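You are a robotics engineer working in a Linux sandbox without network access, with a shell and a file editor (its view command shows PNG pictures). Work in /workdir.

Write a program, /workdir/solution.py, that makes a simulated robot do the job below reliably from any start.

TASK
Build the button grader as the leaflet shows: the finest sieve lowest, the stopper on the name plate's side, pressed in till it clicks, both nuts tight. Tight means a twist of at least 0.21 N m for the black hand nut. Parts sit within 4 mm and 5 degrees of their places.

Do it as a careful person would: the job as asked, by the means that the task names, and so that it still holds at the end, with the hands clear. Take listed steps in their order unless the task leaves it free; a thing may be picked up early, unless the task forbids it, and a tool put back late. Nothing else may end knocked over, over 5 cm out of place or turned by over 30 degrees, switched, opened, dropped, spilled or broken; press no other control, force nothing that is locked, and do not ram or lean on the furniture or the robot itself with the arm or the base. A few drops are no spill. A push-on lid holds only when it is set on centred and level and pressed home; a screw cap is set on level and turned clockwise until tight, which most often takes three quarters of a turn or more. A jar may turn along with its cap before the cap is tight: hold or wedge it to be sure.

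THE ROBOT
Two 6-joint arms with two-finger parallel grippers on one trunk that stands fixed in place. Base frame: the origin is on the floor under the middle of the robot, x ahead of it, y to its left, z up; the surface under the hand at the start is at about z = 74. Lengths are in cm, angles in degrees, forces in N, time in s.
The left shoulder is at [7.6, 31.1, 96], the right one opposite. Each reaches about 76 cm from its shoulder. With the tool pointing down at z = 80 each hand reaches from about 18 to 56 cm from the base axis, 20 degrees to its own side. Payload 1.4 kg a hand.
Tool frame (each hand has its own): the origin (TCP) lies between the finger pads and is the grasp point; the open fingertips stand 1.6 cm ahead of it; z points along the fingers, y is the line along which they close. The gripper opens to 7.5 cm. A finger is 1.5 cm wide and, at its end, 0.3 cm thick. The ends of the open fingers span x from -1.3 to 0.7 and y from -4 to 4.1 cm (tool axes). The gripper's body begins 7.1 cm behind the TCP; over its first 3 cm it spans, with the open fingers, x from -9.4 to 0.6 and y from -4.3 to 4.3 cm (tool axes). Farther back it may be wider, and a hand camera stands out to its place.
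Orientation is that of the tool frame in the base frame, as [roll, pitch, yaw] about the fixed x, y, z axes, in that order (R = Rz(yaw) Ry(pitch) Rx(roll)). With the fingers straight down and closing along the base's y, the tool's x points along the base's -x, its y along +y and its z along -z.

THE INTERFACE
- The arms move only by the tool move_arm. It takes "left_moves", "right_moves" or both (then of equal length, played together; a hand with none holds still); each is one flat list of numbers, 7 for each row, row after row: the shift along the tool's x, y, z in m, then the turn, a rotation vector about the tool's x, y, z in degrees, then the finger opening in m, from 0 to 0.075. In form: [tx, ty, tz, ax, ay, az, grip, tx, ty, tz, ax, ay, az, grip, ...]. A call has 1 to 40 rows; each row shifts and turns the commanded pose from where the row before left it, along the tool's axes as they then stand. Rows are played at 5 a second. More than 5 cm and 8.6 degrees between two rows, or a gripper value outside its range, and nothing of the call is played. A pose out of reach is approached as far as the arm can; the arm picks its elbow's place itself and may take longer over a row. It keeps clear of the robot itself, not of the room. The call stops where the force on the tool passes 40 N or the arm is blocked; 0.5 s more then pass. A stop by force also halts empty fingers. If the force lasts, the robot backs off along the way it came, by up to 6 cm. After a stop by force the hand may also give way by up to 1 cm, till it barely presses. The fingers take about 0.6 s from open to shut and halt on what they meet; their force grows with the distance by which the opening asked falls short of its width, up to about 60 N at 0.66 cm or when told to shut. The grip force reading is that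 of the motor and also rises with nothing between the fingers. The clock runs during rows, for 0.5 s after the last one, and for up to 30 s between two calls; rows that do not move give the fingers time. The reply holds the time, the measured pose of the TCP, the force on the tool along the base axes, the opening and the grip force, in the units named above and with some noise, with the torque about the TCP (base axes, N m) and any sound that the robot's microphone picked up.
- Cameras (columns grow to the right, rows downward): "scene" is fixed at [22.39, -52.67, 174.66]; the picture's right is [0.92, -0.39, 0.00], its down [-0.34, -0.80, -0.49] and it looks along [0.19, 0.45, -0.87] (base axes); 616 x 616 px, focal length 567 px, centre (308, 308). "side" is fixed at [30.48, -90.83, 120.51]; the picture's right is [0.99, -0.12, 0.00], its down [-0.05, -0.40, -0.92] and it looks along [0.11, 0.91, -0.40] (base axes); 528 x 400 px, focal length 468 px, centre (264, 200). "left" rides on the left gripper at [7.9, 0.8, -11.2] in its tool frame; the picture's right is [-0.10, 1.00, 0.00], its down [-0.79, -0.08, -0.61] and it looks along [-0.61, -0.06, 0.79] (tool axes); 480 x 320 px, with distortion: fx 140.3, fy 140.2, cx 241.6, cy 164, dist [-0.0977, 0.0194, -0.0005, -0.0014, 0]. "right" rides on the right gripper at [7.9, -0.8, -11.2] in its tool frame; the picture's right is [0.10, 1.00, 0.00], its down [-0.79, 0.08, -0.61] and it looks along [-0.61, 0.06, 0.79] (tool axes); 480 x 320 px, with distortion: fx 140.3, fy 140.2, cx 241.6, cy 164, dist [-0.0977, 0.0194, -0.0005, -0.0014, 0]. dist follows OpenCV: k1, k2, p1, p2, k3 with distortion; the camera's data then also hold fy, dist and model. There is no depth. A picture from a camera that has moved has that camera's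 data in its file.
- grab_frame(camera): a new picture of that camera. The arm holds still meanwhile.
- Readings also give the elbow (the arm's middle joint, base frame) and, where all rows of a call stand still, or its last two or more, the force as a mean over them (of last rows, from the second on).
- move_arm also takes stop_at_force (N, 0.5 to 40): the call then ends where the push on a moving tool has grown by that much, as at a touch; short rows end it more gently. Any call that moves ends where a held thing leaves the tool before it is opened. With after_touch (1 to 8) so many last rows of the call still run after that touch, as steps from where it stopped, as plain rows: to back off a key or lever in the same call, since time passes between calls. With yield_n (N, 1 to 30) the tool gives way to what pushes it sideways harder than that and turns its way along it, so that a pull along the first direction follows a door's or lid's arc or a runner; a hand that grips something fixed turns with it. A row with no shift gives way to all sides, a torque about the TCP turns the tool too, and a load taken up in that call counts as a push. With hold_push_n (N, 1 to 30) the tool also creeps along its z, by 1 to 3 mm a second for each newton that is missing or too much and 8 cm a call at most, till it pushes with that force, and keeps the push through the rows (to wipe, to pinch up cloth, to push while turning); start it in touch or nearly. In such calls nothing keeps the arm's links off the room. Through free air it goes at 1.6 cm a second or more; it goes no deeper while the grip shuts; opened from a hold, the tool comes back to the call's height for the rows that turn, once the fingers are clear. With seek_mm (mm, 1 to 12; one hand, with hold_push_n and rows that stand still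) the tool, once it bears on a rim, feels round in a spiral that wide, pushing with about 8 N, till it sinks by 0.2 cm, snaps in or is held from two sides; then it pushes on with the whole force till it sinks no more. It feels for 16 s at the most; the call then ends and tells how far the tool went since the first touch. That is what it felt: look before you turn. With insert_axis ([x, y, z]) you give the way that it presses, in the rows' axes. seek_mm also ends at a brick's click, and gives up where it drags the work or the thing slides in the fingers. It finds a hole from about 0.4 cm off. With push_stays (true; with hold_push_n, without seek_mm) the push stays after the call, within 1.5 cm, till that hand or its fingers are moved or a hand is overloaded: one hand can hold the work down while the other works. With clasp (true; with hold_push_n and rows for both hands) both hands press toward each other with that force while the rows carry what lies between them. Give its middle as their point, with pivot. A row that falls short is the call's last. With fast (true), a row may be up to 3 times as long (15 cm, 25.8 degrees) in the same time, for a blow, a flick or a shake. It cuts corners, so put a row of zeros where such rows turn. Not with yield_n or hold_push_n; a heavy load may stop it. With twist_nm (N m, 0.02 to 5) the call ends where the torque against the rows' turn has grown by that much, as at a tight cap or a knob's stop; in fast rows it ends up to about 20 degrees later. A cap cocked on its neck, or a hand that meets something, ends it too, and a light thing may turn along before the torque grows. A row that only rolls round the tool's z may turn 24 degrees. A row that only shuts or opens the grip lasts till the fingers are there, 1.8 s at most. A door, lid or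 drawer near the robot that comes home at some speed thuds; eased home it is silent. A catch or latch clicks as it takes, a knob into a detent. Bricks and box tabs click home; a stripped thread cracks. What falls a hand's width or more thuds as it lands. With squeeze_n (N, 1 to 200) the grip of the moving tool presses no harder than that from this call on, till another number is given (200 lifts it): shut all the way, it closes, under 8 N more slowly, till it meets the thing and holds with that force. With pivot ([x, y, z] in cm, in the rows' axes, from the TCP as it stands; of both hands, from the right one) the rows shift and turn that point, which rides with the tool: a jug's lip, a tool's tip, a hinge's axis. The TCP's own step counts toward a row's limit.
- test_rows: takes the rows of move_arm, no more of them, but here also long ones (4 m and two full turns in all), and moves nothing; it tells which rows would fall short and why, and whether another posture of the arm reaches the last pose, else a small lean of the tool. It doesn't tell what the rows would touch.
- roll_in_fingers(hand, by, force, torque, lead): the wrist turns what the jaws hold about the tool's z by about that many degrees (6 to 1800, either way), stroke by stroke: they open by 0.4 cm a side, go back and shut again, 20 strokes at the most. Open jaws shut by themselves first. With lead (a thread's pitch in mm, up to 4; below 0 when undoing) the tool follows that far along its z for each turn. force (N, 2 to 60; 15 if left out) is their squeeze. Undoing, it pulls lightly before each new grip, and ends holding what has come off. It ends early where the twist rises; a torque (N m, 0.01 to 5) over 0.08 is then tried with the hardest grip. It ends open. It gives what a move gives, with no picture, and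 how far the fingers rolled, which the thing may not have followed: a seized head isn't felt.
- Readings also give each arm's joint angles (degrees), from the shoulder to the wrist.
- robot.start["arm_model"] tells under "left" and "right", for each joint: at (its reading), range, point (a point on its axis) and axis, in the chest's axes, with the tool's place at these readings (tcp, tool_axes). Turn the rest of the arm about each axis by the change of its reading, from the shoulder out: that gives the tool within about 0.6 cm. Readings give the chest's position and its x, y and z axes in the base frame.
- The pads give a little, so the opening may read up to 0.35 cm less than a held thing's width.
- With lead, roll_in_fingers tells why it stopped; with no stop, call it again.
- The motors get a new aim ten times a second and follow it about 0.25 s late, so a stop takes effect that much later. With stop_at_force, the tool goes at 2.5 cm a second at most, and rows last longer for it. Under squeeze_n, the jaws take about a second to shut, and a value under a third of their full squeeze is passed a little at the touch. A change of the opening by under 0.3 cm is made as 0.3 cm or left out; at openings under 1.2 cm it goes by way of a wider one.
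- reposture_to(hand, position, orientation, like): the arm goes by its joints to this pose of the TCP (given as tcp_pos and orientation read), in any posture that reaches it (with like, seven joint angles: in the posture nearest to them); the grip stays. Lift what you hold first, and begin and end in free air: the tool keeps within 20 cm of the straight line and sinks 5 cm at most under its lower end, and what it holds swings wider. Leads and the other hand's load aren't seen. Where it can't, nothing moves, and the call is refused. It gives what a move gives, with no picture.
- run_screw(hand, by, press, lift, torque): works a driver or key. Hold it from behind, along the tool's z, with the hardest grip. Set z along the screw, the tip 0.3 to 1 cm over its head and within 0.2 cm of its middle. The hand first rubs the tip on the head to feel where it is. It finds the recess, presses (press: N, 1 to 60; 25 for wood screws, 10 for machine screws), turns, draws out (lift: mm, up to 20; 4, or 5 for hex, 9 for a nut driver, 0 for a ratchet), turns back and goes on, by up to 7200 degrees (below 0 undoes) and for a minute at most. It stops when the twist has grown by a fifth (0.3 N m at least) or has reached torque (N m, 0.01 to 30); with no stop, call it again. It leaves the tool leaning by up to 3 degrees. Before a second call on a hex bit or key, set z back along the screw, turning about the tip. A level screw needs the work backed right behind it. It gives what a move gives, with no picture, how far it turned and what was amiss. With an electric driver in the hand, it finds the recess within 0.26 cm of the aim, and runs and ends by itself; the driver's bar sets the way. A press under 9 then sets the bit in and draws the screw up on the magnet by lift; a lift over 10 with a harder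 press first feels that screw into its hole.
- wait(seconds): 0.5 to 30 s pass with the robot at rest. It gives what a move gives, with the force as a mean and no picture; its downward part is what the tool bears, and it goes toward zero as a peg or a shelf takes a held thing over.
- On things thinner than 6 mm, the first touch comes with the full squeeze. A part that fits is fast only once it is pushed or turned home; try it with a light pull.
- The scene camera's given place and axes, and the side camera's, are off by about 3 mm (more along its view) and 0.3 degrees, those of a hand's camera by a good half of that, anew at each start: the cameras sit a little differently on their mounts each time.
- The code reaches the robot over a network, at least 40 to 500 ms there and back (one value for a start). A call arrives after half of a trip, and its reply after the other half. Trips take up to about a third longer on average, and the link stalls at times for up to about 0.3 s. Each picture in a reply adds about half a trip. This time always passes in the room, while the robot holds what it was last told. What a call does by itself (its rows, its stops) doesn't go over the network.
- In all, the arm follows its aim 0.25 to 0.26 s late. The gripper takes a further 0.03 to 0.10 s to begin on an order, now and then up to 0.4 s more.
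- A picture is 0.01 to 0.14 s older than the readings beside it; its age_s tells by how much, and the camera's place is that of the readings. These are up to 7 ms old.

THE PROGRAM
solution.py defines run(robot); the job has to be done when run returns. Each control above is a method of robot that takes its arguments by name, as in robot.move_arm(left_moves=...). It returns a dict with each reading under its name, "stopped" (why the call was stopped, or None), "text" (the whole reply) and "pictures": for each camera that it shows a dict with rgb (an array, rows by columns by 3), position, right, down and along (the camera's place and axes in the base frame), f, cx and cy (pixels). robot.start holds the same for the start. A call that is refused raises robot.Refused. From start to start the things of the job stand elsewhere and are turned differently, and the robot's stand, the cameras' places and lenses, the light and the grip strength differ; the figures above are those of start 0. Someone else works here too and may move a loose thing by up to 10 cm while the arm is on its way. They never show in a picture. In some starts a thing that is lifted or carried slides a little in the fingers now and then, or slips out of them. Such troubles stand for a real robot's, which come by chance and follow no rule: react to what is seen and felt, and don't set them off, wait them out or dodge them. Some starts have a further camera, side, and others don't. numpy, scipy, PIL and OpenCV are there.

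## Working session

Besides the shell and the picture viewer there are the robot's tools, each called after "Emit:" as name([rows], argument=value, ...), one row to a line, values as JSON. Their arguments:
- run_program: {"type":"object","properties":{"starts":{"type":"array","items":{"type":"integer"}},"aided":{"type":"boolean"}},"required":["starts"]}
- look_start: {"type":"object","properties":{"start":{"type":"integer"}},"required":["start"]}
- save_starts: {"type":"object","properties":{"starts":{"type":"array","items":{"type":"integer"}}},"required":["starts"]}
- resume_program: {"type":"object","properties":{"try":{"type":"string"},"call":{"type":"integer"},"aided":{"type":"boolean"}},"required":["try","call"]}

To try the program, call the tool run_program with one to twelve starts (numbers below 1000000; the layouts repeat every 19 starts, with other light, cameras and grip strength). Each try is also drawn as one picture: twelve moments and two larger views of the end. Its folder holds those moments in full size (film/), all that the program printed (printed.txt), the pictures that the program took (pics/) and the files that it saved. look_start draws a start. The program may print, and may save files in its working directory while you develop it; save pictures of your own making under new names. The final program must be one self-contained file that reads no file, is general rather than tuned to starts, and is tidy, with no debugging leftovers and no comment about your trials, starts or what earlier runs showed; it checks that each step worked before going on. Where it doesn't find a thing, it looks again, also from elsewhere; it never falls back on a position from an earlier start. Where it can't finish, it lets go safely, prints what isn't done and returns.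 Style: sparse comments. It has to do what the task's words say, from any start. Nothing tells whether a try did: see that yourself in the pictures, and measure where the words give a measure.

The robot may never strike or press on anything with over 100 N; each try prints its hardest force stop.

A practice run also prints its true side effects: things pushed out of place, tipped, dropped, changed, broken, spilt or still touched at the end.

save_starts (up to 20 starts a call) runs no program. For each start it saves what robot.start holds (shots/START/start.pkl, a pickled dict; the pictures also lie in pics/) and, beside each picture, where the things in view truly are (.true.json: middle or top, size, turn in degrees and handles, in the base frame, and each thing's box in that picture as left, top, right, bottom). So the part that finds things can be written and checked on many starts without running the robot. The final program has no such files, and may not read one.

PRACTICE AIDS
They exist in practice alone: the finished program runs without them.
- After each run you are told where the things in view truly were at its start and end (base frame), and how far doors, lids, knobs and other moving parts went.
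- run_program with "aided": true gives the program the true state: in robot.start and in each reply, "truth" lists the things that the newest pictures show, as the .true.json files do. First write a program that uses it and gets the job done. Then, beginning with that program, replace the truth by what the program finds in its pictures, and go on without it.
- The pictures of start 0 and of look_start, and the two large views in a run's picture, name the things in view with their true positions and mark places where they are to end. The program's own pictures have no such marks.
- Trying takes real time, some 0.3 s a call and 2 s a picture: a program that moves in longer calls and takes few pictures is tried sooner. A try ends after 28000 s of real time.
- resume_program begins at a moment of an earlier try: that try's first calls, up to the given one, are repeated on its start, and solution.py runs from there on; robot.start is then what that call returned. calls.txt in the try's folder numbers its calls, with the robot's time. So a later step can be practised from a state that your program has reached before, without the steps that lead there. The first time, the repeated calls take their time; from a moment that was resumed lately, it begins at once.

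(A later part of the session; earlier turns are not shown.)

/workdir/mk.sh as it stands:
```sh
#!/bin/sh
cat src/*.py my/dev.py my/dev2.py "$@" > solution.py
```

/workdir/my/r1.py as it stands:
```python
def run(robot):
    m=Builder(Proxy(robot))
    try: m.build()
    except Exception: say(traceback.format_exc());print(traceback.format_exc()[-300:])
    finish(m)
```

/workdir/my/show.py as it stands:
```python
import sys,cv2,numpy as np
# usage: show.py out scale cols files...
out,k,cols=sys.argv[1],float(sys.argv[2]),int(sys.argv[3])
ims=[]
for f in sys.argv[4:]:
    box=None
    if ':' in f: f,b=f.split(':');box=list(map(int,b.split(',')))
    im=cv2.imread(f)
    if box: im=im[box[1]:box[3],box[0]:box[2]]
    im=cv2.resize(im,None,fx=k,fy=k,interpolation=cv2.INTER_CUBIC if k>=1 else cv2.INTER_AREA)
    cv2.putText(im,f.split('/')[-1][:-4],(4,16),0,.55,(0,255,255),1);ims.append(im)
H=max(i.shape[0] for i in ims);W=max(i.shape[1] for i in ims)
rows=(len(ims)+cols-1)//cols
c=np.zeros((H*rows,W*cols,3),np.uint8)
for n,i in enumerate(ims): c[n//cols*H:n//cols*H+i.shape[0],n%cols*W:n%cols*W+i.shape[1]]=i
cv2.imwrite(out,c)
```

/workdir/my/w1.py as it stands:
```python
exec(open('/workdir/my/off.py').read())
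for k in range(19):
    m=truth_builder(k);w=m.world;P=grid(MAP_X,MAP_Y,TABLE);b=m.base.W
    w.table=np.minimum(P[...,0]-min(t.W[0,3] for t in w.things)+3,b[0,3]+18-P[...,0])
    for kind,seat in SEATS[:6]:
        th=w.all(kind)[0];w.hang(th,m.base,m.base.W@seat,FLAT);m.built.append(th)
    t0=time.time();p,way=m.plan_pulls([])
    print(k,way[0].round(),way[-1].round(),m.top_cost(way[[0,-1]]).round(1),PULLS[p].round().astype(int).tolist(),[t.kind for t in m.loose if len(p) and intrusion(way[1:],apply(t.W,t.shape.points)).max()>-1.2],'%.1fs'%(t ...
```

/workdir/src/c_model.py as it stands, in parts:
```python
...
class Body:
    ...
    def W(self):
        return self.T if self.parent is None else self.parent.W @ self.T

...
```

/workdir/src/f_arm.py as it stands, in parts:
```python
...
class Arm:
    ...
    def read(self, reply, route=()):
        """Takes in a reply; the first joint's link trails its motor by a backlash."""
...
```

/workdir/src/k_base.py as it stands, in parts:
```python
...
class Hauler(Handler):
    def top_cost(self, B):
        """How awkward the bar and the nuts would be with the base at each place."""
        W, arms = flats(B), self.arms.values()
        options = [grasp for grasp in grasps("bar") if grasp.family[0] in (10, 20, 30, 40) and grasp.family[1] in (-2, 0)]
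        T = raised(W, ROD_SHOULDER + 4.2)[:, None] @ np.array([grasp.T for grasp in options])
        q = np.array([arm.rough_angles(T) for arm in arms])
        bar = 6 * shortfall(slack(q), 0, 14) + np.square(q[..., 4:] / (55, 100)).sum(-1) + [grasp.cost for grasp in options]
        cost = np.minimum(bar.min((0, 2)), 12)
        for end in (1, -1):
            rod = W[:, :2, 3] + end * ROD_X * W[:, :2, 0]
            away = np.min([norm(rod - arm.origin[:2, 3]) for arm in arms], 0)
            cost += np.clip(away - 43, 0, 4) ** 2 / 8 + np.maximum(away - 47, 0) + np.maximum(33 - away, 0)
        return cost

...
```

```bash
cd /workdir && python3 - <<'EOF'
p='src/k_base.py';s=open(p).read()
s=s.replace("        cost = np.minimum(bar.min((0, 2)), 12)\n","        cost = np.minimum(bar.min((0, 2)), 12) + 0.06 * np.abs(B[:, 1] - np.median([thing.W[1, 3] for thing in self.loose]))\n")
open(p,'w').write(s)
EOF
export OMP_NUM_THREADS=1 OPENBLAS_NUM_THREADS=1; python3 my/w1.py | cut -c1-160; ./mk.sh my/r1.py
```

```text
0 [ 49.  15. -84.] [ 43.  -6. -71.] [11.6  1.4] [[1, -4, -7], [-1, -4, -7], [-1, -4, -7]] [] 1.5s
1 [ 45.   9. 177.] [ 34.   3. 207.] [10.   1.7] [[1, -8, 0], [1, 0, -8], [1, -2, -3]] ['bar'] 1.2s
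2 [  43.   13. -172.] [  34.    3. -144.] [5.3 0.3] [[1, -4, -7], [1, -4, -7]] ['bar'] 1.3s
3 [ 46.   6. -90.] [  43.   -1. -100.] [8.1 2.8] [[1, -4, -7]] ['bar'] 1.5s
4 [  58.   -1. -100.] [ 44.  -3. -78.] [35.6  1.9] [[1, -8, 0], [-1, -8, 0], [-1, -8, 0]] ['bar', 'buffer'] 1.4s
5 [ 53.  17. -91.] [  42.    4. -114.] [22.9  0.9] [[1, -8, 0], [1, -7, -4], [1, 0, -8]] ['bar', 'buffer'] 1.6s
6 [60. 10. 39.] [45. -0. 84.] [41.2  3.5] [[-1, -2, -3], [1, -8, 0], [1, -7, -4], [1, -4, 0]] ['bar', 'stopper'] 1.3s
7 [ 53.   6. -95.] [  43.    4. -111.] [26.2  1. ] [[1, -8, 0], [-1, -7, -4], [1, -2, 3]] ['stopper'] 1.8s
8 [ 39.  20. -95.] [  37.   -4. -106.] [7.  0.8] [[-1, 0, -8], [-1, 0, -8], [-1, 0, -8]] [] 1.8s
9 [ 44.  14. -83.] [  42.    2. -111.] [4.1 0.8] [[-1, 4, -7], [1, -7, -4]] [] 2.7s
10 [ 60.   8. -95.] [  41.    1. -112.] [40.7  2.4] [[1, -8, 0], [1, -8, 0], [-1, -8, 0], [-1, -3, -2]] ['stopper'] 1.7s
11 [ 54.  10. 179.] [ 42.   6. 232.] [16.8  1.4] [[1, -8, 0], [1, 0, -8], [-1, -4, 7], [1, 0, -4]] ['bar'] 1.1s
12 [ 49.   6. -83.] [ 41.  -1. -99.] [11.6  2.6] [[1, -8, 0], [-1, -4, -7]] [] 1.4s
13 [ 50.  11. -91.] [ 43.  -4. -74.] [21.7  1.9] [[1, -4, -7], [-1, -7, -4], [-1, -2, -3]] ['bar'] 1.7s
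14 [ 52.   6. -91.] [ 43.   0. -98.] [25.2  2.5] [[1, -8, 0], [-1, -7, -4]] ['bar', 'stopper'] 1.6s
15 [ 53.   8. -94.] [ 43.  -3. -80.] [28.2  2.1] [[-1, -4, -7], [1, -7, -4], [-1, -8, 0]] [] 1.4s
16 [ 49.   5. -88.] [ 43.  -1. -98.] [11.1  2.6] [[-1, -3, -2], [1, -7, -4]] [] 1.4s
17 [48. 15. 87.] [38. -4. 69.] [16.8  1.2] [[-1, -4, -7], [1, -4, -7], [-1, -7, -4]] [] 1.6s
18 [ 49.   4. -97.] [ 42.  -4. -82.] [20.1  2. ] [[1, -4, -7], [-1, -8, 0]] ['bar'] 1.3s
```

Emit:
run_program(starts=[16,7,11], aided=true)

```text
start 16: the program ran to its end; ended at 861 s after 555 calls; force stops 0; side effects: gr lid is still touched; picture: runs/015_start16/film.png
truly, at the start (base frame, cm): grader base middle [48.7, 4.8, 86.4], turned -88.0 degrees; white catch pan middle [59.8, 45.6, 75.5], turned 23.0 degrees; red sieve middle [53.1, -16.7, 75.5], turned -169.0 degrees; yellow sieve middle [34.2, 28.2, 75.5], turned -137.0 degrees; green sieve middle [52.8, -37.8, 75.5], turned -32.0 degrees; blue sieve middle [32.4, 49.5, 75.5], turned -20.0 degrees; black sieve middle [37.4, -16.1, 75.5], turned -96.0 degrees; wooden lid middle [53.3, 26.1, 75.5], turned -101.0 degrees; cross bar middle [32.0, 5.1, 74.6], turned 94.0 degrees; rubber buffer middle [40.7, -48.6, 74.5], turned -178.0 degrees; rubber buffer middle [25.4, -13.3, 74.5], turned 52.0 degrees; orange stopper middle [34.8, -38.2, 75.1], turned 153.0 degrees; black hand nut middle [37.5, -26.0, 74.8], turned -111.0 degrees; black hand nut middle [30.1, -30.4, 74.8], turned 27.0 degrees
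truly, at the end (base frame, cm): grader base middle [43.0, -0.9, 86.4], turned -100.0 degrees; white catch pan middle [43.0, -0.9, 78.8], turned -100.0 degrees; red sieve middle [43.1, -0.8, 81.3], turned -100.0 degrees; yellow sieve middle [43.2, -0.7, 83.8], turned 170.0 degrees; green sieve middle [43.2, -0.7, 86.3], turned 80.0 degrees; blue sieve middle [43.3, -0.6, 88.8], turned 170.0 degrees; black sieve middle [43.4, -0.5, 91.3], turned -100.0 degrees; wooden lid middle [43.2, -0.7, 95.3], turned -100.0 degrees; cross bar middle [32.0, 5.1, 74.6], turned 94.0 degrees; rubber buffer middle [40.7, -48.6, 74.5], turned -178.0 degrees; rubber buffer middle [25.4, -13.3, 74.5], turned 52.0 degrees; orange stopper middle [34.8, -38.2, 75.1], turned 153.0 degrees; black hand nut middle [37.5, -26.0, 74.8], turned -111.0 degrees; black hand nut middle [30.1, -30.4, 74.8], turned 27.0 degrees; leaflet middle [74.2, -6.3, 87.3], turned -93.0 degrees
^^^^^^
  File "solution.py", line 1541, in install
    self.enter(arm, seat)
    ~~~~~~~~~~^^^^^^^^^^^
  File "solution.py", line 1666, in g
    r=f(s,*a,**k)
  File "solution.py", line 1310, in enter
    raise Trouble(f"the {thing.kind} would not go in")
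<run_path>.Trouble: the lid would not go in

start 7: the program ran to its end; ended at 247 s after 158 calls; force stops 0; side effects: gr pan is still touched; picture: runs/015_start7/film.png
truly, at the start (base frame, cm): grader base middle [53.4, 6.1, 86.4], turned -95.0 degrees; white catch pan middle [74.3, 44.9, 75.5], turned -162.0 degrees; red sieve middle [45.9, -27.4, 75.5], turned -113.0 degrees; yellow sieve middle [42.8, 28.0, 75.5], turned -88.0 degrees; green sieve middle [71.6, -32.3, 75.5], turned 110.0 degrees; blue sieve middle [45.1, 47.7, 75.5], turned -3.0 degrees; black sieve middle [35.7, -8.0, 75.5], turned -30.0 degrees; wooden lid middle [58.7, 31.8, 75.5], turned -92.0 degrees; cross bar middle [31.7, 22.8, 74.6], turned -97.0 degrees; rubber buffer middle [43.4, -45.6, 74.5], turned 180.0 degrees; rubber buffer middle [64.2, -18.0, 74.5], turned 89.0 degrees; orange stopper middle [38.5, 13.2, 75.1], turned -122.0 degrees; black hand nut middle [33.4, 5.9, 74.8], turned 8.0 degrees; black hand nut middle [57.3, -32.1, 74.8], turned 16.0 degrees
truly, at the end (base frame, cm): grader base middle [53.4, 6.1, 86.4], turned -95.0 degrees; white catch pan middle [53.2, 5.9, 80.2], turned 177.0 degrees; red sieve middle [45.9, -27.4, 75.5], turned -113.0 degrees; yellow sieve middle [42.8, 28.0, 75.5], turned -88.0 degrees; green sieve middle [71.6, -32.3, 75.5], turned 110.0 degrees; blue sieve middle [45.1, 47.7, 75.5], turned -3.0 degrees; black sieve middle [35.7, -8.0, 75.5], turned -30.0 degrees; wooden lid middle [58.7, 31.8, 75.5], turned -92.0 degrees; cross bar middle [31.7, 22.8, 74.6], turned -97.0 degrees; rubber buffer middle [43.4, -45.6, 74.5], turned 180.0 degrees; rubber buffer middle [64.2, -18.0, 74.5], turned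 89.0 degrees; orange stopper middle [38.5, 13.2, 75.1], turned -122.0 degrees; black hand nut middle [33.4, 5.9, 74.8], turned 8.0 degrees; black hand nut middle [57.3, -32.1, 74.8], turned 16.0 degrees; leaflet middle [81.1, 7.7, 87.3], turned -76.0 degrees
^^^^
  File "solution.py", line 1541, in install
    self.enter(arm, seat)
    ~~~~~~~~~~^^^^^^^^^^^
  File "solution.py", line 1666, in g
    r=f(s,*a,**k)
  File "solution.py", line 1310, in enter
    raise Trouble(f"the {thing.kind} would not go in")
<run_path>.Trouble: the white would not go in

start 11: the program ran to its end; ended at 106 s after 47 calls; force stops 0; side effects: none; picture: runs/015_start11/film.png
truly, at the start (base frame, cm): grader base middle [53.5, 10.1, 86.4], turned 179.0 degrees; white catch pan middle [63.5, 48.3, 75.5], turned -68.0 degrees; red sieve middle [63.7, -6.2, 75.5], turned 73.0 degrees; yellow sieve middle [34.2, 28.5, 75.5], turned -95.0 degrees; green sieve middle [53.1, -28.2, 75.5], turned -90.0 degrees; blue sieve middle [46.6, 48.5, 75.5], turned -103.0 degrees; black sieve middle [39.0, -13.0, 75.5], turned 11.0 degrees; wooden lid middle [61.9, 27.0, 75.5], turned -94.0 degrees; cross bar middle [36.6, 9.2, 74.6], turned 85.0 degrees; rubber buffer middle [42.6, -24.2, 74.5], turned -83.0 degrees; rubber buffer middle [61.0, -42.5, 74.5], turned 83.0 degrees; orange stopper middle [43.1, -35.4, 75.1], turned -125.0 degrees; black hand nut middle [28.2, -1.6, 74.8], turned 113.0 degrees; black hand nut middle [52.7, -2.2, 74.8], turned 53.0 degrees
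truly, at the end (base frame, cm): grader base middle [53.5, 10.1, 86.4], turned 179.0 degrees; white catch pan middle [57.6, 40.4, 76.7], turned -70.0 degrees; red sieve middle [63.7, -6.2, 75.5], turned 73.0 degrees; yellow sieve middle [34.2, 28.5, 75.5], turned -95.0 degrees; green sieve middle [53.1, -28.2, 75.5], turned -90.0 degrees; blue sieve middle [46.6, 48.6, 75.5], turned -103.0 degrees; black sieve middle [39.0, -13.0, 75.5], turned 11.0 degrees; wooden lid middle [61.9, 27.0, 75.5], turned -94.0 degrees; cross bar middle [36.6, 9.2, 74.6], turned 85.0 degrees; rubber buffer middle [42.6, -24.2, 74.5], turned -83.0 degrees; rubber buffer middle [61.0, -42.5, 74.5], turned 83.0 degrees; orange stopper middle [43.1, -35.4, 75.1], turned -125.0 degrees; black hand nut middle [28.2, -1.6, 74.8], turned 113.0 degrees; black hand nut middle [52.7, -2.2, 74.8], turned 53.0 degrees
File "solution.py", line 1666, in g
    r=f(s,*a,**k)
  File "solution.py", line 1055, in play
    raise Trouble(f"a move was stopped: {reply['stopped']}")
<run_path>.Trouble: a move was stopped: stopped in row 11 (left hand): the held thing left the tool; the commanded pose is now the measured one
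```

```bash
cd /workdir && grep -v "^ *[0-9]* #[0-9]* STATE" runs/015_start16/log.txt | cut -c1-200 | sed 's/  */ /g' | head -150
```

```text
 86 #30 == white
 87 #30 pick white [60. 46.1 23.3] left 2.0 (25, -1, 0)
 95 #32 sight white [365. 280.] rel [-40.64 12.61 0.05 0.23 0.1 111. ] TRUE [-40.39 12.52 0. ] 111.0 0 
 97 #34 sight white [359. 257.] rel [-40.64 12.59 0.06 0.2 0.08 110.98] TRUE [-40.39 12.52 0. ] 111.0 0 
 98 #37 width 0.74
 99 #38 sight white [325. 236.] rel [-40.58 12.58 0.06 0.09 -0. 110.7 ] TRUE [-40.39 12.52 0. ] 111.0 0 
 101 #40 sight white [323. 208.] rel [-40.45 12.15 2.95 -0.84 0.58 110.41] TRUE [-40.2 12.11 2.8 ] 110.0 1 hand [-0.1 0.03 0.02 0.01 0.1 -0.11]
 101 #40 enter
 121 #43 sight white [264. 198.] rel [ 0.22 -0.15 5.23 -0.01 0.34 0.22] TRUE [ 0.29 -0.21 5.1 ] 0.0 0 hand [-0.04 0.02 0.01 0.09 -0. 0.04]
 124 #47 sight white [222. 165.] rel [-0.05 0.05 4.21 -0.05 -0.06 0.01] TRUE [-0.1 0. 4.2] 0.0 0 hand [-0.05 0.03 0. 0.07 -0.04 0.03]
 126 #49 sight white [209. 149.] rel [ 0.14 0.35 3.73 0.89 -0.15 0.08] TRUE [0.11 0.3 3.7 ] 0.0 1 hand [-0.05 0.03 0.02 0.24 -0.04 0.07]
 131 #56 sight white [222. 164.] rel [-0.05 0.12 4.35 0.12 0.15 0.24] TRUE [-0.1 0.1 4.3] 0.0 0 hand [-0.05 0.03 0.01 0.17 -0.04 0.02]
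 135 #62 sight white [224. 168.] rel [ 0.01 -0.06 4.24 -0.08 0.01 -0.43] TRUE [-0. -0.1 4.2] 0.0 0 hand [-0.05 0.03 0.01 0.14 -0.01 -0.04]
 137 #64 sight white [222. 167.] rel [ 0.09 0.12 3.69 0.46 -0.19 -0.01] TRUE [0.1 0.1 3.7] 0.0 0 hand [-0.06 0.02 0.03 0.22 0.04 -0.06]
 141 #71 sight white [242. 185.] rel [ 0.13 0.27 4.44 0.52 -0.06 0.22] TRUE [0.11 0.2 4.4 ] 0.0 0 hand [-0.03 0.03 0.01 0.34 -0.03 0.07]
 146 #77 sight white [226. 174.] rel [ 0.11 -0.01 4.11 -0.11 -0.01 0.01] TRUE [ 0.1 -0. 4.1] 0.0 0 hand [-0.04 0.03 0.01 0.25 0. 0.04]
 148 #79 sight white [226. 193.] rel [ 0.09 -0. 3.34 -0.03 0.07 -0.04] TRUE [ 0.1 -0. 3.3] 0.0 0 hand [-0.06 0.03 0.01 0.18 0.04 -0.03]
 148 #79 entered
 148 #79 let_go
 151 #83 sight white [274. 222.] rel [ 0.11 -0.01 3.32 0.14 -0.17 -0.02] TRUE [ 0.1 -0. 3.3] 0.0 0 
 151 #83 == red
 151 #83 pick red [ 53.4 -16.4 10.7] right 1.8 (20, 1, 0)
 157 #86 sight red [365. 331.] rel [ 21.71 3.59 -0. -0.12 0.14 -81.54] TRUE [21.64 3.65 0. ] -81.0 0 
 158 #88 sight red [353. 318.] rel [ 21.7 3.61 -0. -0.07 0.15 -81.51] TRUE [21.64 3.65 0. ] -81.0 0 
 160 #91 width 0.74
 161 #92 sight red [323. 292.] rel [ 21.81 3.61 0. 0.09 0.08 -81.66] TRUE [21.74 3.64 0. ] -82.0 0 
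 164 #94 sight red [323. 286.] rel [ 21.96 3.34 3.29 0.05 -0.89 -82.19] TRUE [21.93 3.34 3.3 ] -82.0 1 hand [-0.03 0.08 0.13 0.52 -0.02 -0.01]
 164 #94 enter
 179 #97 sight red [262. 135.] rel [ 0.21 -0.04 7.35 -0.64 0.68 -0.01] TRUE [ 0.2 -0.01 7. ] 0.0 1 hand [0.03 0.06 0.04 0.17 1.09 0.06]
 182 #102 sight red [274. 187.] rel [ 0.04 -0.01 6.67 -0.8 -0.47 0.33] TRUE [-0. 0. 6.5] 0.0 1 hand [ 0. 0.01 -0.12 -0.63 0.78 0.41]
 185 #104 sight red [273. 242.] rel [ 0.09 0.03 5.99 0.03 -0.41 -0.1 ] TRUE [ 0.1 -0. 5.9] 0.0 1 hand [ 0.05 0.03 -0.17 -0.55 0.3 0.34]
 185 #104 entered
 185 #104 let_go
 188 #108 sight red [307. 268.] rel [ 0.03 0.09 5.78 0.19 0.06 -0.53] TRUE [-0. 0. 5.8] 0.0 0 
 188 #108 == yellow
 189 #108 pick yellow [34.5 28.6 42.9] left 1.8 (15, -1, 0)
 193 #111 sight yellow [358. 336.] rel [-24.01 -13.51 0.02 0. -0.02 40.52] TRUE [-23.89 -13.67 0. ] -49.0 0 
 195 #113 sight yellow [355. 319.] rel [-24.03 -13.49 0.02 0. -0.01 40.47] TRUE [-23.89 -13.67 0. ] -49.0 0 
 196 #116 width 0.74
 198 #117 sight yellow [322. 296.] rel [-24.02 -13.52 0.02 0.02 0.04 40.54] TRUE [-23.89 -13.67 0. ] -49.0 0 
 200 #119 sight yellow [322. 299.] rel [-23.98 -13.5 4.08 -0.4 -0.54 40.83] TRUE [-23.99 -13.57 4. ] -49.0 1 hand [ 0.05 0.04 0.02 -0.04 0.06 -0.16]
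 200 #119 enter
 208 #121 sight yellow [284. 231.] rel [ 0.13 0.02 9.65 -0.5 0.22 -0.56] TRUE [ 0.2 -0.01 9.7 ] -90.0 0 hand [ 0.04 0.03 0.03 -0.23 0.11 -0.24]
 212 #127 sight yellow [276. 246.] rel [-0.23 0.09 8.92 0.07 0.43 -0.14] TRUE [-0.2 0.01 8.9 ] -90.0 1 hand [ 0.03 0.02 0.03 -0.26 0.18 -0.33]
 216 #133 sight yellow [282. 244.] rel [ 0.12 0.25 9.37 0.17 -0.31 -0.24] TRUE [0.11 0.2 9.4 ] -90.0 1 hand [ 0.01 0.01 0.04 -0.36 0.21 -0.34]
 220 #139 sight yellow [282. 233.] rel [-0.18 -0.27 9.24 -0.58 0.61 -0.33] TRUE [-0.11 -0.3 9.2 ] -90.0 1 hand [ 0.01 0. 0.05 -0.4 0.25 -0.3 ]
 223 #141 sight yellow [282. 245.] rel [ 0.23 0.23 8.75 0.22 -0.48 -0.65] TRUE [0.21 0.19 8.8 ] -90.0 1 hand [ 0.01 0.01 0.05 -0.47 0.2 -0.31]
 227 #148 sight yellow [279. 237.] rel [-0.04 0.14 9.28 0.06 0.11 -0.27] TRUE [0. 0.1 9.3] -90.0 0 hand [ 0.01 0.01 0.04 -0.47 0.18 -0.34]
 232 #154 sight yellow [284. 243.] rel [ 0.12 0.12 9.46 0.13 -0.01 -0.5 ] TRUE [ 0.2 -0.01 9.5 ] -90.0 1 hand [ 0.01 0.01 0.04 -0.51 0.19 -0.36]
 235 #156 sight yellow [283. 247.] rel [ 0.06 0.19 8.57 0.38 -0.13 -0.27] TRUE [0.1 0.1 8.6] -90.0 1 hand [-0. 0.01 0.06 -0.48 0.22 -0.37]
 240 #163 sight yellow [282. 241.] rel [-0.05 0.09 9.43 -0.14 0.22 0.05] TRUE [0. 0.1 9.4] -90.0 0 hand [-0.01 0.01 0.06 -0.47 0.22 -0.42]
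 244 #169 sight yellow [294. 260.] rel [ 0.31 0.12 9.59 0.22 -0.17 -0.34] TRUE [0.4 0.09 9.6 ] -90.0 1 hand [ 0.02 0.01 0.05 -0.39 0.16 -0.36]
 248 #175 sight yellow [282. 243.] rel [ 0.28 0.4 9.43 0.43 -0.34 -0.36] TRUE [0.31 0.39 9.4 ] -90.0 1 hand [ 0.01 0.01 0.04 -0.44 0.19 -0.31]
 250 #177 sight yellow [288. 255.] rel [ 0.34 0.2 8.72 -0.02 -0.46 -0.4 ] TRUE [0.41 0.19 8.8 ] -90.0 1 hand [ 0.01 0.01 0.05 -0.48 0.12 -0.35]
 254 #182 sight yellow [284. 244.] rel [ 0.04 -0. 9.31 -0.09 -0.04 -0.34] TRUE [ 0.1 -0.1 9.2] -90.0 0 hand [ 0.01 0.01 0.04 -0.53 0.12 -0.39]
 258 #188 sight yellow [277. 228.] rel [-0.15 0.1 9.14 0.12 0.11 -0.36] TRUE [-0.1 0. 9. ] -90.0 0 hand [ 0.01 0.01 0.05 -0.49 0.14 -0.43]
 260 #190 sight yellow [282. 259.] rel [ 0.09 0.14 8.3 0.09 -0.33 -0.19] TRUE [0.1 0.1 8.4] -90.0 1 hand [ 0.02 0.01 0.04 -0.44 0.12 -0.39]
 260 #190 entered
 260 #190 let_go
 263 #194 sight yellow [328. 300.] rel [ 0.1 0.14 8.25 -0.23 -0.05 -0.14] TRUE [0.1 0.1 8.3] -90.0 0 
 263 #194 == green
 263 #194 pick green [ 53.1 -37.5 58.4] right 1.6 (20, 1, 0)
 268 #197 sight green [368. 337.] rel [ 42.78 2.54 -0.02 -0.15 0.18 -123.77] TRUE [42.72 2.61 0. ] 56.0 0 
 270 #200 sight green [354. 323.] rel [ 42.82 2.53 -0.02 -0.14 0.15 -123.8 ] TRUE [42.72 2.61 0. ] 56.0 0 
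 273 #207 width 0.72
 273 #208 sight green [333. 306.] rel [ 42.75 2.56 -0.02 -0.16 0.09 -123.69] TRUE [42.72 2.61 0. ] 56.0 0 
 275 #210 sight green [333. 309.] rel [ 42.62 2.43 3.6 -0.7 -0.07 -123.62] TRUE [42.61 2.51 3.6 ] 56.0 1 hand [ 0.2 0.08 -0.41 0.31 -0.08 -0.21]
 275 #210 enter
 288 #213 sight green [278. 66.] rel [ 0.03 -0.06 12.55 -0.26 0.04 0.04] TRUE [-0. -0.1 12.1] -180.0 1 hand [ 0.2 0.1 -0.41 0.3 -0.1 -0.19]
 293 #218 sight green [273. 171.] rel [ 0.22 -0.04 11.44 -1.71 0.06 0.12] TRUE [ 0.1 -0. 11.2] -180.0 1 hand [ 0.27 0.03 -0.67 -1.08 0.03 0.24]
 298 #224 sight green [278. 222.] rel [ 0.18 0.08 11.7 -0.06 -0.04 -0.26] TRUE [ 0.1 -0. 11.6] -180.0 1 hand [ 0.24 0.03 -0.77 -0.98 0.39 0.06]
 300 #226 sight green [283. 237.] rel [ 0.08 0.1 11.75 0.52 -0.1 -0.25] TRUE [ 0.1 -0. 11.7] -180.0 1 hand [ 0.21 0.05 -0.81 -0.7 0.54 -0.02]
 303 #228 sight green [283. 238.] rel [ 0.07 0.02 10.9 0.24 0.13 0.02] TRUE [-0. -0.1 10.9] -180.0 1 hand [ 0.22 0.05 -0.82 -0.57 0.57 -0.06]
 303 #228 entered
 303 #228 let_go
 305 #232 sight green [325. 258.] rel [-0.01 0.03 10.81 0.09 0.15 0.09] TRUE [-0. -0.1 10.8] -180.0 0 
 305 #232 == blue
 306 #232 pick blue [32.5 49.8 72. ] left 2.0 (15, -1, 0)
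 310 #235 sight blue [357. 336.] rel [-45.33 -14.65 0.04 0.02 0. 158.41] TRUE [-45.24 -14.73 0. ] 68.0 0 
 311 #237 sight blue [353. 333.] rel [-45.35 -14.69 0.04 0.04 0.02 158.31] TRUE [-45.24 -14.73 0. ] 68.0 0 
 314 #244 width 0.72
 315 #245 sight blue [326. 298.] rel [-45.38 -14.7 0.04 0.15 0.01 158.41] TRUE [-45.25 -14.83 0. ] 68.0 0 
 317 #247 sight blue [329. 266.] rel [-45.28 -14.51 3.35 1.16 -4. 157.73] TRUE [-45.25 -14.83 3. ] 69.0 1 hand [-0.2 -0.06 -0.42 -2.19 -0.68 -0.99]
 317 #247 enter
 329 #250 sight blue [330. 263.] rel [-0.11 -0.13 14.51 -0.25 0.74 0.27] TRUE [-0. -0.1 14.4] -89.0 2 hand [-0.2 -0.05 -0.5 -1.68 -0.17 -0.75]
 334 #256 sight blue [322. 268.] rel [-0.08 0.27 14.32 0.89 0.43 0.62] TRUE [ 0.01 0.2 14.3 ] -89.0 2 hand [-0.19 -0.02 -0.57 -1.16 0.16 -0.53]
 337 #260 sight blue [320. 267.] rel [-0.01 0.03 14.25 0.26 0.16 0.41] TRUE [-0. 0. 14.3] -89.0 1 hand [-0.18 -0. -0.61 -0.8 0.32 -0.4 ]
 340 #262 sight blue [304. 272.] rel [ 0.06 -0.02 13.32 0.14 -0.06 0.13] TRUE [ 0.1 -0.1 13.4] -90.0 1 hand [-0.19 0.01 -0.63 -0.65 0.38 -0.34]
 340 #262 entered
 340 #262 let_go
 344 #266 sight blue [359. 301.] rel [ 0.07 -0. 13.27 -0.03 0.05 0.34] TRUE [ 0.1 -0. 13.3] -90.0 0 
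 344 #266 == black
 344 #266 pick black [ 37.7 -15.7 83.9] left 1.7 (20, -1, 0)
 347 #268 sight black [366. 328.] rel [ 20.46 -12.05 -0.01 -0.19 0.12 -8.31] TRUE [ 20.49 -12.02 0. ] -8.0 0 
 349 #270 sight black [355. 319.] rel [ 20.46 -12.04 -0.01 -0.2 0.11 -8.32] TRUE [ 20.49 -12.02 0. ] -8.0 0 
 350 #273 width 0.72
 351 #274 sight black [325. 284.] rel [ 20.48 -11.97 -0.01 -0.2 0.05 -8.45] TRUE [ 20.5 -11.92 0. ] -8.0 0 
 353 #276 sight black [325. 289.] rel [ 20.05 -12.18 3.17 -0.85 0.85 -8.73] TRUE [ 20.09 -12.11 3.2 ] -9.0 1 hand [-0.01 0.07 0.1 -0.01 -0.02 0.02]
 353 #276 enter
 361 #278 sight black [285. 234.] rel [-0.06 -0.1 17.31 -0.39 -0.05 -0.11] TRUE [-0.11 -0.2 17.4 ] 0.0 0 hand [-0.01 0.07 0.09 -0.15 -0.03 -0.08]
 366 #284 sight black [285. 231.] rel [-0.05 -0.16 16.83 -0.25 0.16 0.01] TRUE [-0.01 -0.2 16.8 ] 0.0 0 hand [-0.01 0.06 0.09 -0.18 -0.05 -0.18]
 371 #290 sight black [284. 236.] rel [ 0.08 0.11 17.08 0.15 -0.17 0.23] TRUE [ 0.1 0.1 17.1] 0.0 0 hand [-0.02 0.05 0.09 -0.25 -0.04 -0.2 ]
 374 #292 sight black [281. 243.] rel [-0.01 -0.05 15.86 0.38 0.01 0.41] TRUE [-0. -0.1 15.8] 1.0 0 hand [ 0.01 0.06 0.08 -0.15 -0.02 -0.19]
 374 #292 entered
 374 #292 let_go
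 378 #296 sight black [325. 267.] rel [ 0.03 -0.05 15.78 0.15 -0.03 0.44] TRUE [-0. -0.1 15.8] 1.0 0 
 378 #296 == lid
 381 #296 pulls [[-1.0, -3.0, -2.0], [1.0, -7.0, -4.0]] [ 48.91 5.17 -87.73] [ 43.45 -0.37 -97.85] [11.6 2.55]
 386 #298 sight base [406. 286.] rel [ 48.9 5.2 -87.6] [ 48.7 4.8 -88. ] 
 389 #303 width 1.38
 425 #321 sight base [623. 382.] rel [ 47.2 5.5 -78. ] [ 48.7 4.8 -88. ] 
 425 #321 pulled True wanted [ 47.11 3.35 -77.3 ] got [ 47.2 5.5 -78. ]
 428 #321 pulls [[-1.0, -2.0, -3.0], [1.0, -7.0, -4.0]] [ 47.15 5.52 -77.99] [ 42.84 -0.89 -91.5 ] [8.82 2.5 ]
 432 #323 sight base [255. 219.] rel [ 47.2 5.5 -78.3] [ 46.9 5.1 -78. ] 
 434 #327 width 1.38
 469 #345 sight base [517. 375.] rel [ 46.9 5.6 -77.1] [ 46.9 5.1 -78. ] 
 469 #345 pulled True wanted [ 46.4 2.4 -69.93] got [ 46.9 5.6 -77.1]
 471 #345 pulls [[1.0, -4.0, -7.0], [-1.0, -3.0, -2.0]] [ 46.9 5.58 -77.07] [ 43.25 -2.96 -80.76] [8.45 2.3 ]
 477 #348 sight base [419. 306.] rel [ 46.9 5.6 -77. ] [ 46.7 5.1 -77. ] 
 479 #353 width 1.38
 520 #371 sight base [587. 452.] rel [ 44.5 1.7 -92. ] [ 46.7 5.1 -77. ] 
 520 #371 pulled True wanted [ 45.09 -1.05 -90.91] got [ 44.5 1.7 -92. ]
 522 #371 pulls [[1.0, -2.0, -3.0]] [ 44.53 1.66 -92.01] [ 43.33 -1.86 -97.02] [4.11 2.68]
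 526 #373 sight base [288. 223.] rel [ 44.5 1.6 -92. ] [ 44.2 1.1 -92. ] 
 529 #379 width 1.38
 566 #397 sight base [647. 477.] rel [ 43.2 -0.5 -99.6] [ 44.2 1.1 -92. ] 
 566 #397 pulled True wanted [ 43.33 -1.86 -97.02] got [ 43.2 -0.5 -99.6]
 569 #397 pulls [] [ 43.25 -0.5 -99.56] [ 43.25 -0.5 -99.56] [2.56 2.56]
 569 #397 pick lid [ 53.5 26.4 -101.2] left 2.2 (20, 90)
 576 #400 sight lid [263. 236.] rel [-28.37 5.62 0.06 0.3 0.13 -1.52] TRUE [-28.38 5.46 -0.25] -1.0 0 
 579 #406 sight lid [258. 221.] rel [-28.36 5.63 0.1 0.34 0.19 -1.49] TRUE [-28.38 5.46 -0.25] -1.0 0 
 582 #411 width 5.92
 583 #412 sight lid [228. 178.] rel [-28.43 5.63 0.13 0.39 0.24 -1.65] TRUE [-28.48 5.44 -0.15] -1.0 0 
 586 #414 sight lid [228. 171.] rel [-28.38 5.07 3.44 -0.46 0.44 -1.86] TRUE [-28.37 4.85 3.05] -2.0 1 hand [-0.08 0.14 0.1 0.58 0.23 0.14]
 586 #414 enter
 599 #417 sight lid [228. 189.] rel [ 0.4 -0.31 19.91 0.19 -0.49 0.13] TRUE [ 0.13 -0.18 19.75] 0.0 1 hand [-0.06 0.13 0.08 0.68 0.26 0.12]
 603 #421 sight lid [228. 186.] rel [-0.07 0.03 19.36 0.02 0.31 0.83] TRUE [-0.35 0.24 19.05] 1.0 1 hand [-0.06 0.13 0.08 0.69 0.36 0.22]
 606 #423 sight lid [229. 193.] rel [-0.07 0.04 18.53 0.73 0.02 0.41] TRUE [-0.35 0.24 18.25] 0.0 1 hand [-0.06 0.14 0.08 0.74 0.42 0.2 ]
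 613 #430 sight lid [229. 189.] rel [ 0.07 -0.03 19.38 0.06 -0.18 0.31] TRUE [-0.23 0.16 19.05] 0.0 2 hand [-0.06 0.14 0.09 0.85 0.41 0.22]
 618 #436 sight lid [229. 193.] rel [ 0.04 0.09 19.06 0.06 -0.04 0.25] TRUE [-0.25 0.26 18.75] 0.0 2 hand [-0.06 0.13 0.09 0.87 0.43 0.22]
 622 #438 sight lid [229. 196.] rel [-0.01 0.17 18.59 0.68 -0.35 0.3 ] TRUE [-0.27 0.36 18.25] 0.0 1 hand [-0.06 0.13 0.08 0.81 0.39 0.2 ]
 627 #442 sight lid [229. 186.] rel [ 0.07 -0.06 19.26 -0.05 0.16 0.35] TRUE [-0.23 0.16 18.95] 0.0 2 hand [-0.06 0.13 0.09 0.89 0.41 0.2 ]
 632 #448 sight lid [228. 193.] rel [ 0.04 0.16 19.4 0.33 0.21 0.08] TRUE [-0.27 0.36 18.95] 0.0 1 hand [-0.06 0.12 0.08 0.79 0.37 0.18]
 636 #450 sight lid [229. 197.] rel [ 0.01 0.14 18.52 0.81 -0.14 0.39] TRUE [-0.25 0.26 18.25] 0.0 1 hand [-0.06 0.13 0.08 0.8 0.47 0.19]
 643 #457 sight lid [229. 189.] rel [-0.18 -0.15 19.21 -0.2 0.14 0.12] TRUE [-0.41 0.03 18.95] 0.0 2 hand [-0.06 0.13 0.08 0.85 0.45 0.16]
 648 #463 sight lid [229. 189.] rel [-0.24 0.03 19.3 -0.08 0.21 0.08] TRUE [-0.54 0.21 18.95] 0.0 2 hand [-0.06 0.13 0.08 0.91 0.42 0.16]
 652 #465 sight lid [229. 194.] rel [-0.1 0.13 18.62 0.32 -0.35 0.38] TRUE [-0.36 0.34 18.35] 0.0 2 hand [-0.06 0.13 0.08 0.89 0.42 0.18]
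 659 #471 sight lid [229. 190.] rel [ 0.05 0.02 19.38 -0.11 -0.03 -0.16] TRUE [-0.23 0.16 19.05] 0.0 2 hand [-0.06 0.12 0.08 0.92 0.38 0.16]
 665 #477 sight lid [229. 191.] rel [-0.03 0.16 19.66 0.09 -0.09 0.19] TRUE [-0.36 0.34 19.25] 0.0 2 hand [-0.06 0.12 0.08 0.84 0.39 0.17]
 670 #483 sight lid [228. 185.] rel [-0.02 -0.02 19.67 -0.13 -0.04 0.36] TRUE [-0.33 0.14 19.35] 0.0 2 hand [-0.07 0.11 0.08 0.79 0.39 0.16]
```

```bash
cd /workdir && ls runs/015_start16/pics | sed -n '1,400p' | tr '\n' ' ' | cut -c1-300; echo; ls runs/015_start16/o03[0-9]*.jpg runs/015_start16/o04[01]*.jpg | xargs -n1 basename | tr '\n' ' '; cd runs/015_start16; python3 ../../my/show.py /tmp/a.png .55 3 o0305_left.jpg o0308_left.jpg o0314_left.jpg o0361_right.jpg o0364_right.jpg o0417_left.jpg 2>&1 | tail -1
```

```text
000_left.json 000_left.png 000_right.json 000_right.png 000_scene.json 000_scene.png 000_side.json 000_side.png 001_scene.json 001_scene.png 006_left.json 006_left.png 009_left.json 009_left.png 011_left.json 011_left.png 014_left.json 014_left.png 016_left.json 016_left.png 019_left.json 019_left.p

o0306_left.jpg o0306_scene.jpg o0309_left.jpg o0309_scene.jpg o0312_left.jpg o0312_scene.jpg o0315_left.jpg o0315_scene.jpg o0321_left.jpg o0321_scene.jpg o0323_left.jpg o0330_left.jpg o0330_scene.jpg o0333_left.jpg o0333_scene.jpg o0336_left.jpg o0336_scene.jpg o0339_left.jpg o0339_scene.jpg o0345_left.jpg o0345_scene.jpg o0348_right.jpg o0356_right.jpg o0356_scene.jpg o0359_right.jpg o0359_scene.jpg o0362_right.jpg o0362_scene.jpg o0365_right.jpg o0365_scene.jpg o0371_right.jpg o0371_scene.jpg o0373_right.jpg o0382_right.jpg o0382_scene.jpg o0385_right.jpg o0385_scene.jpg o0388_right.jpg o0388_scene.jpg o0391_right.jpg o0391_scene.jpg o0397_right.jpg o0397_scene.jpg o0400_left.jpg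 o0406_left.jpg o0412_left.jpg o0414_left.jpg o0417_left.jpg 
```

```bash
cd /workdir/runs/015_start16; python3 ../../my/show.py /tmp/a.png .8 2 o0306_left.jpg o0315_left.jpg o0339_left.jpg o0365_right.jpg
```

```text
(no output)
```

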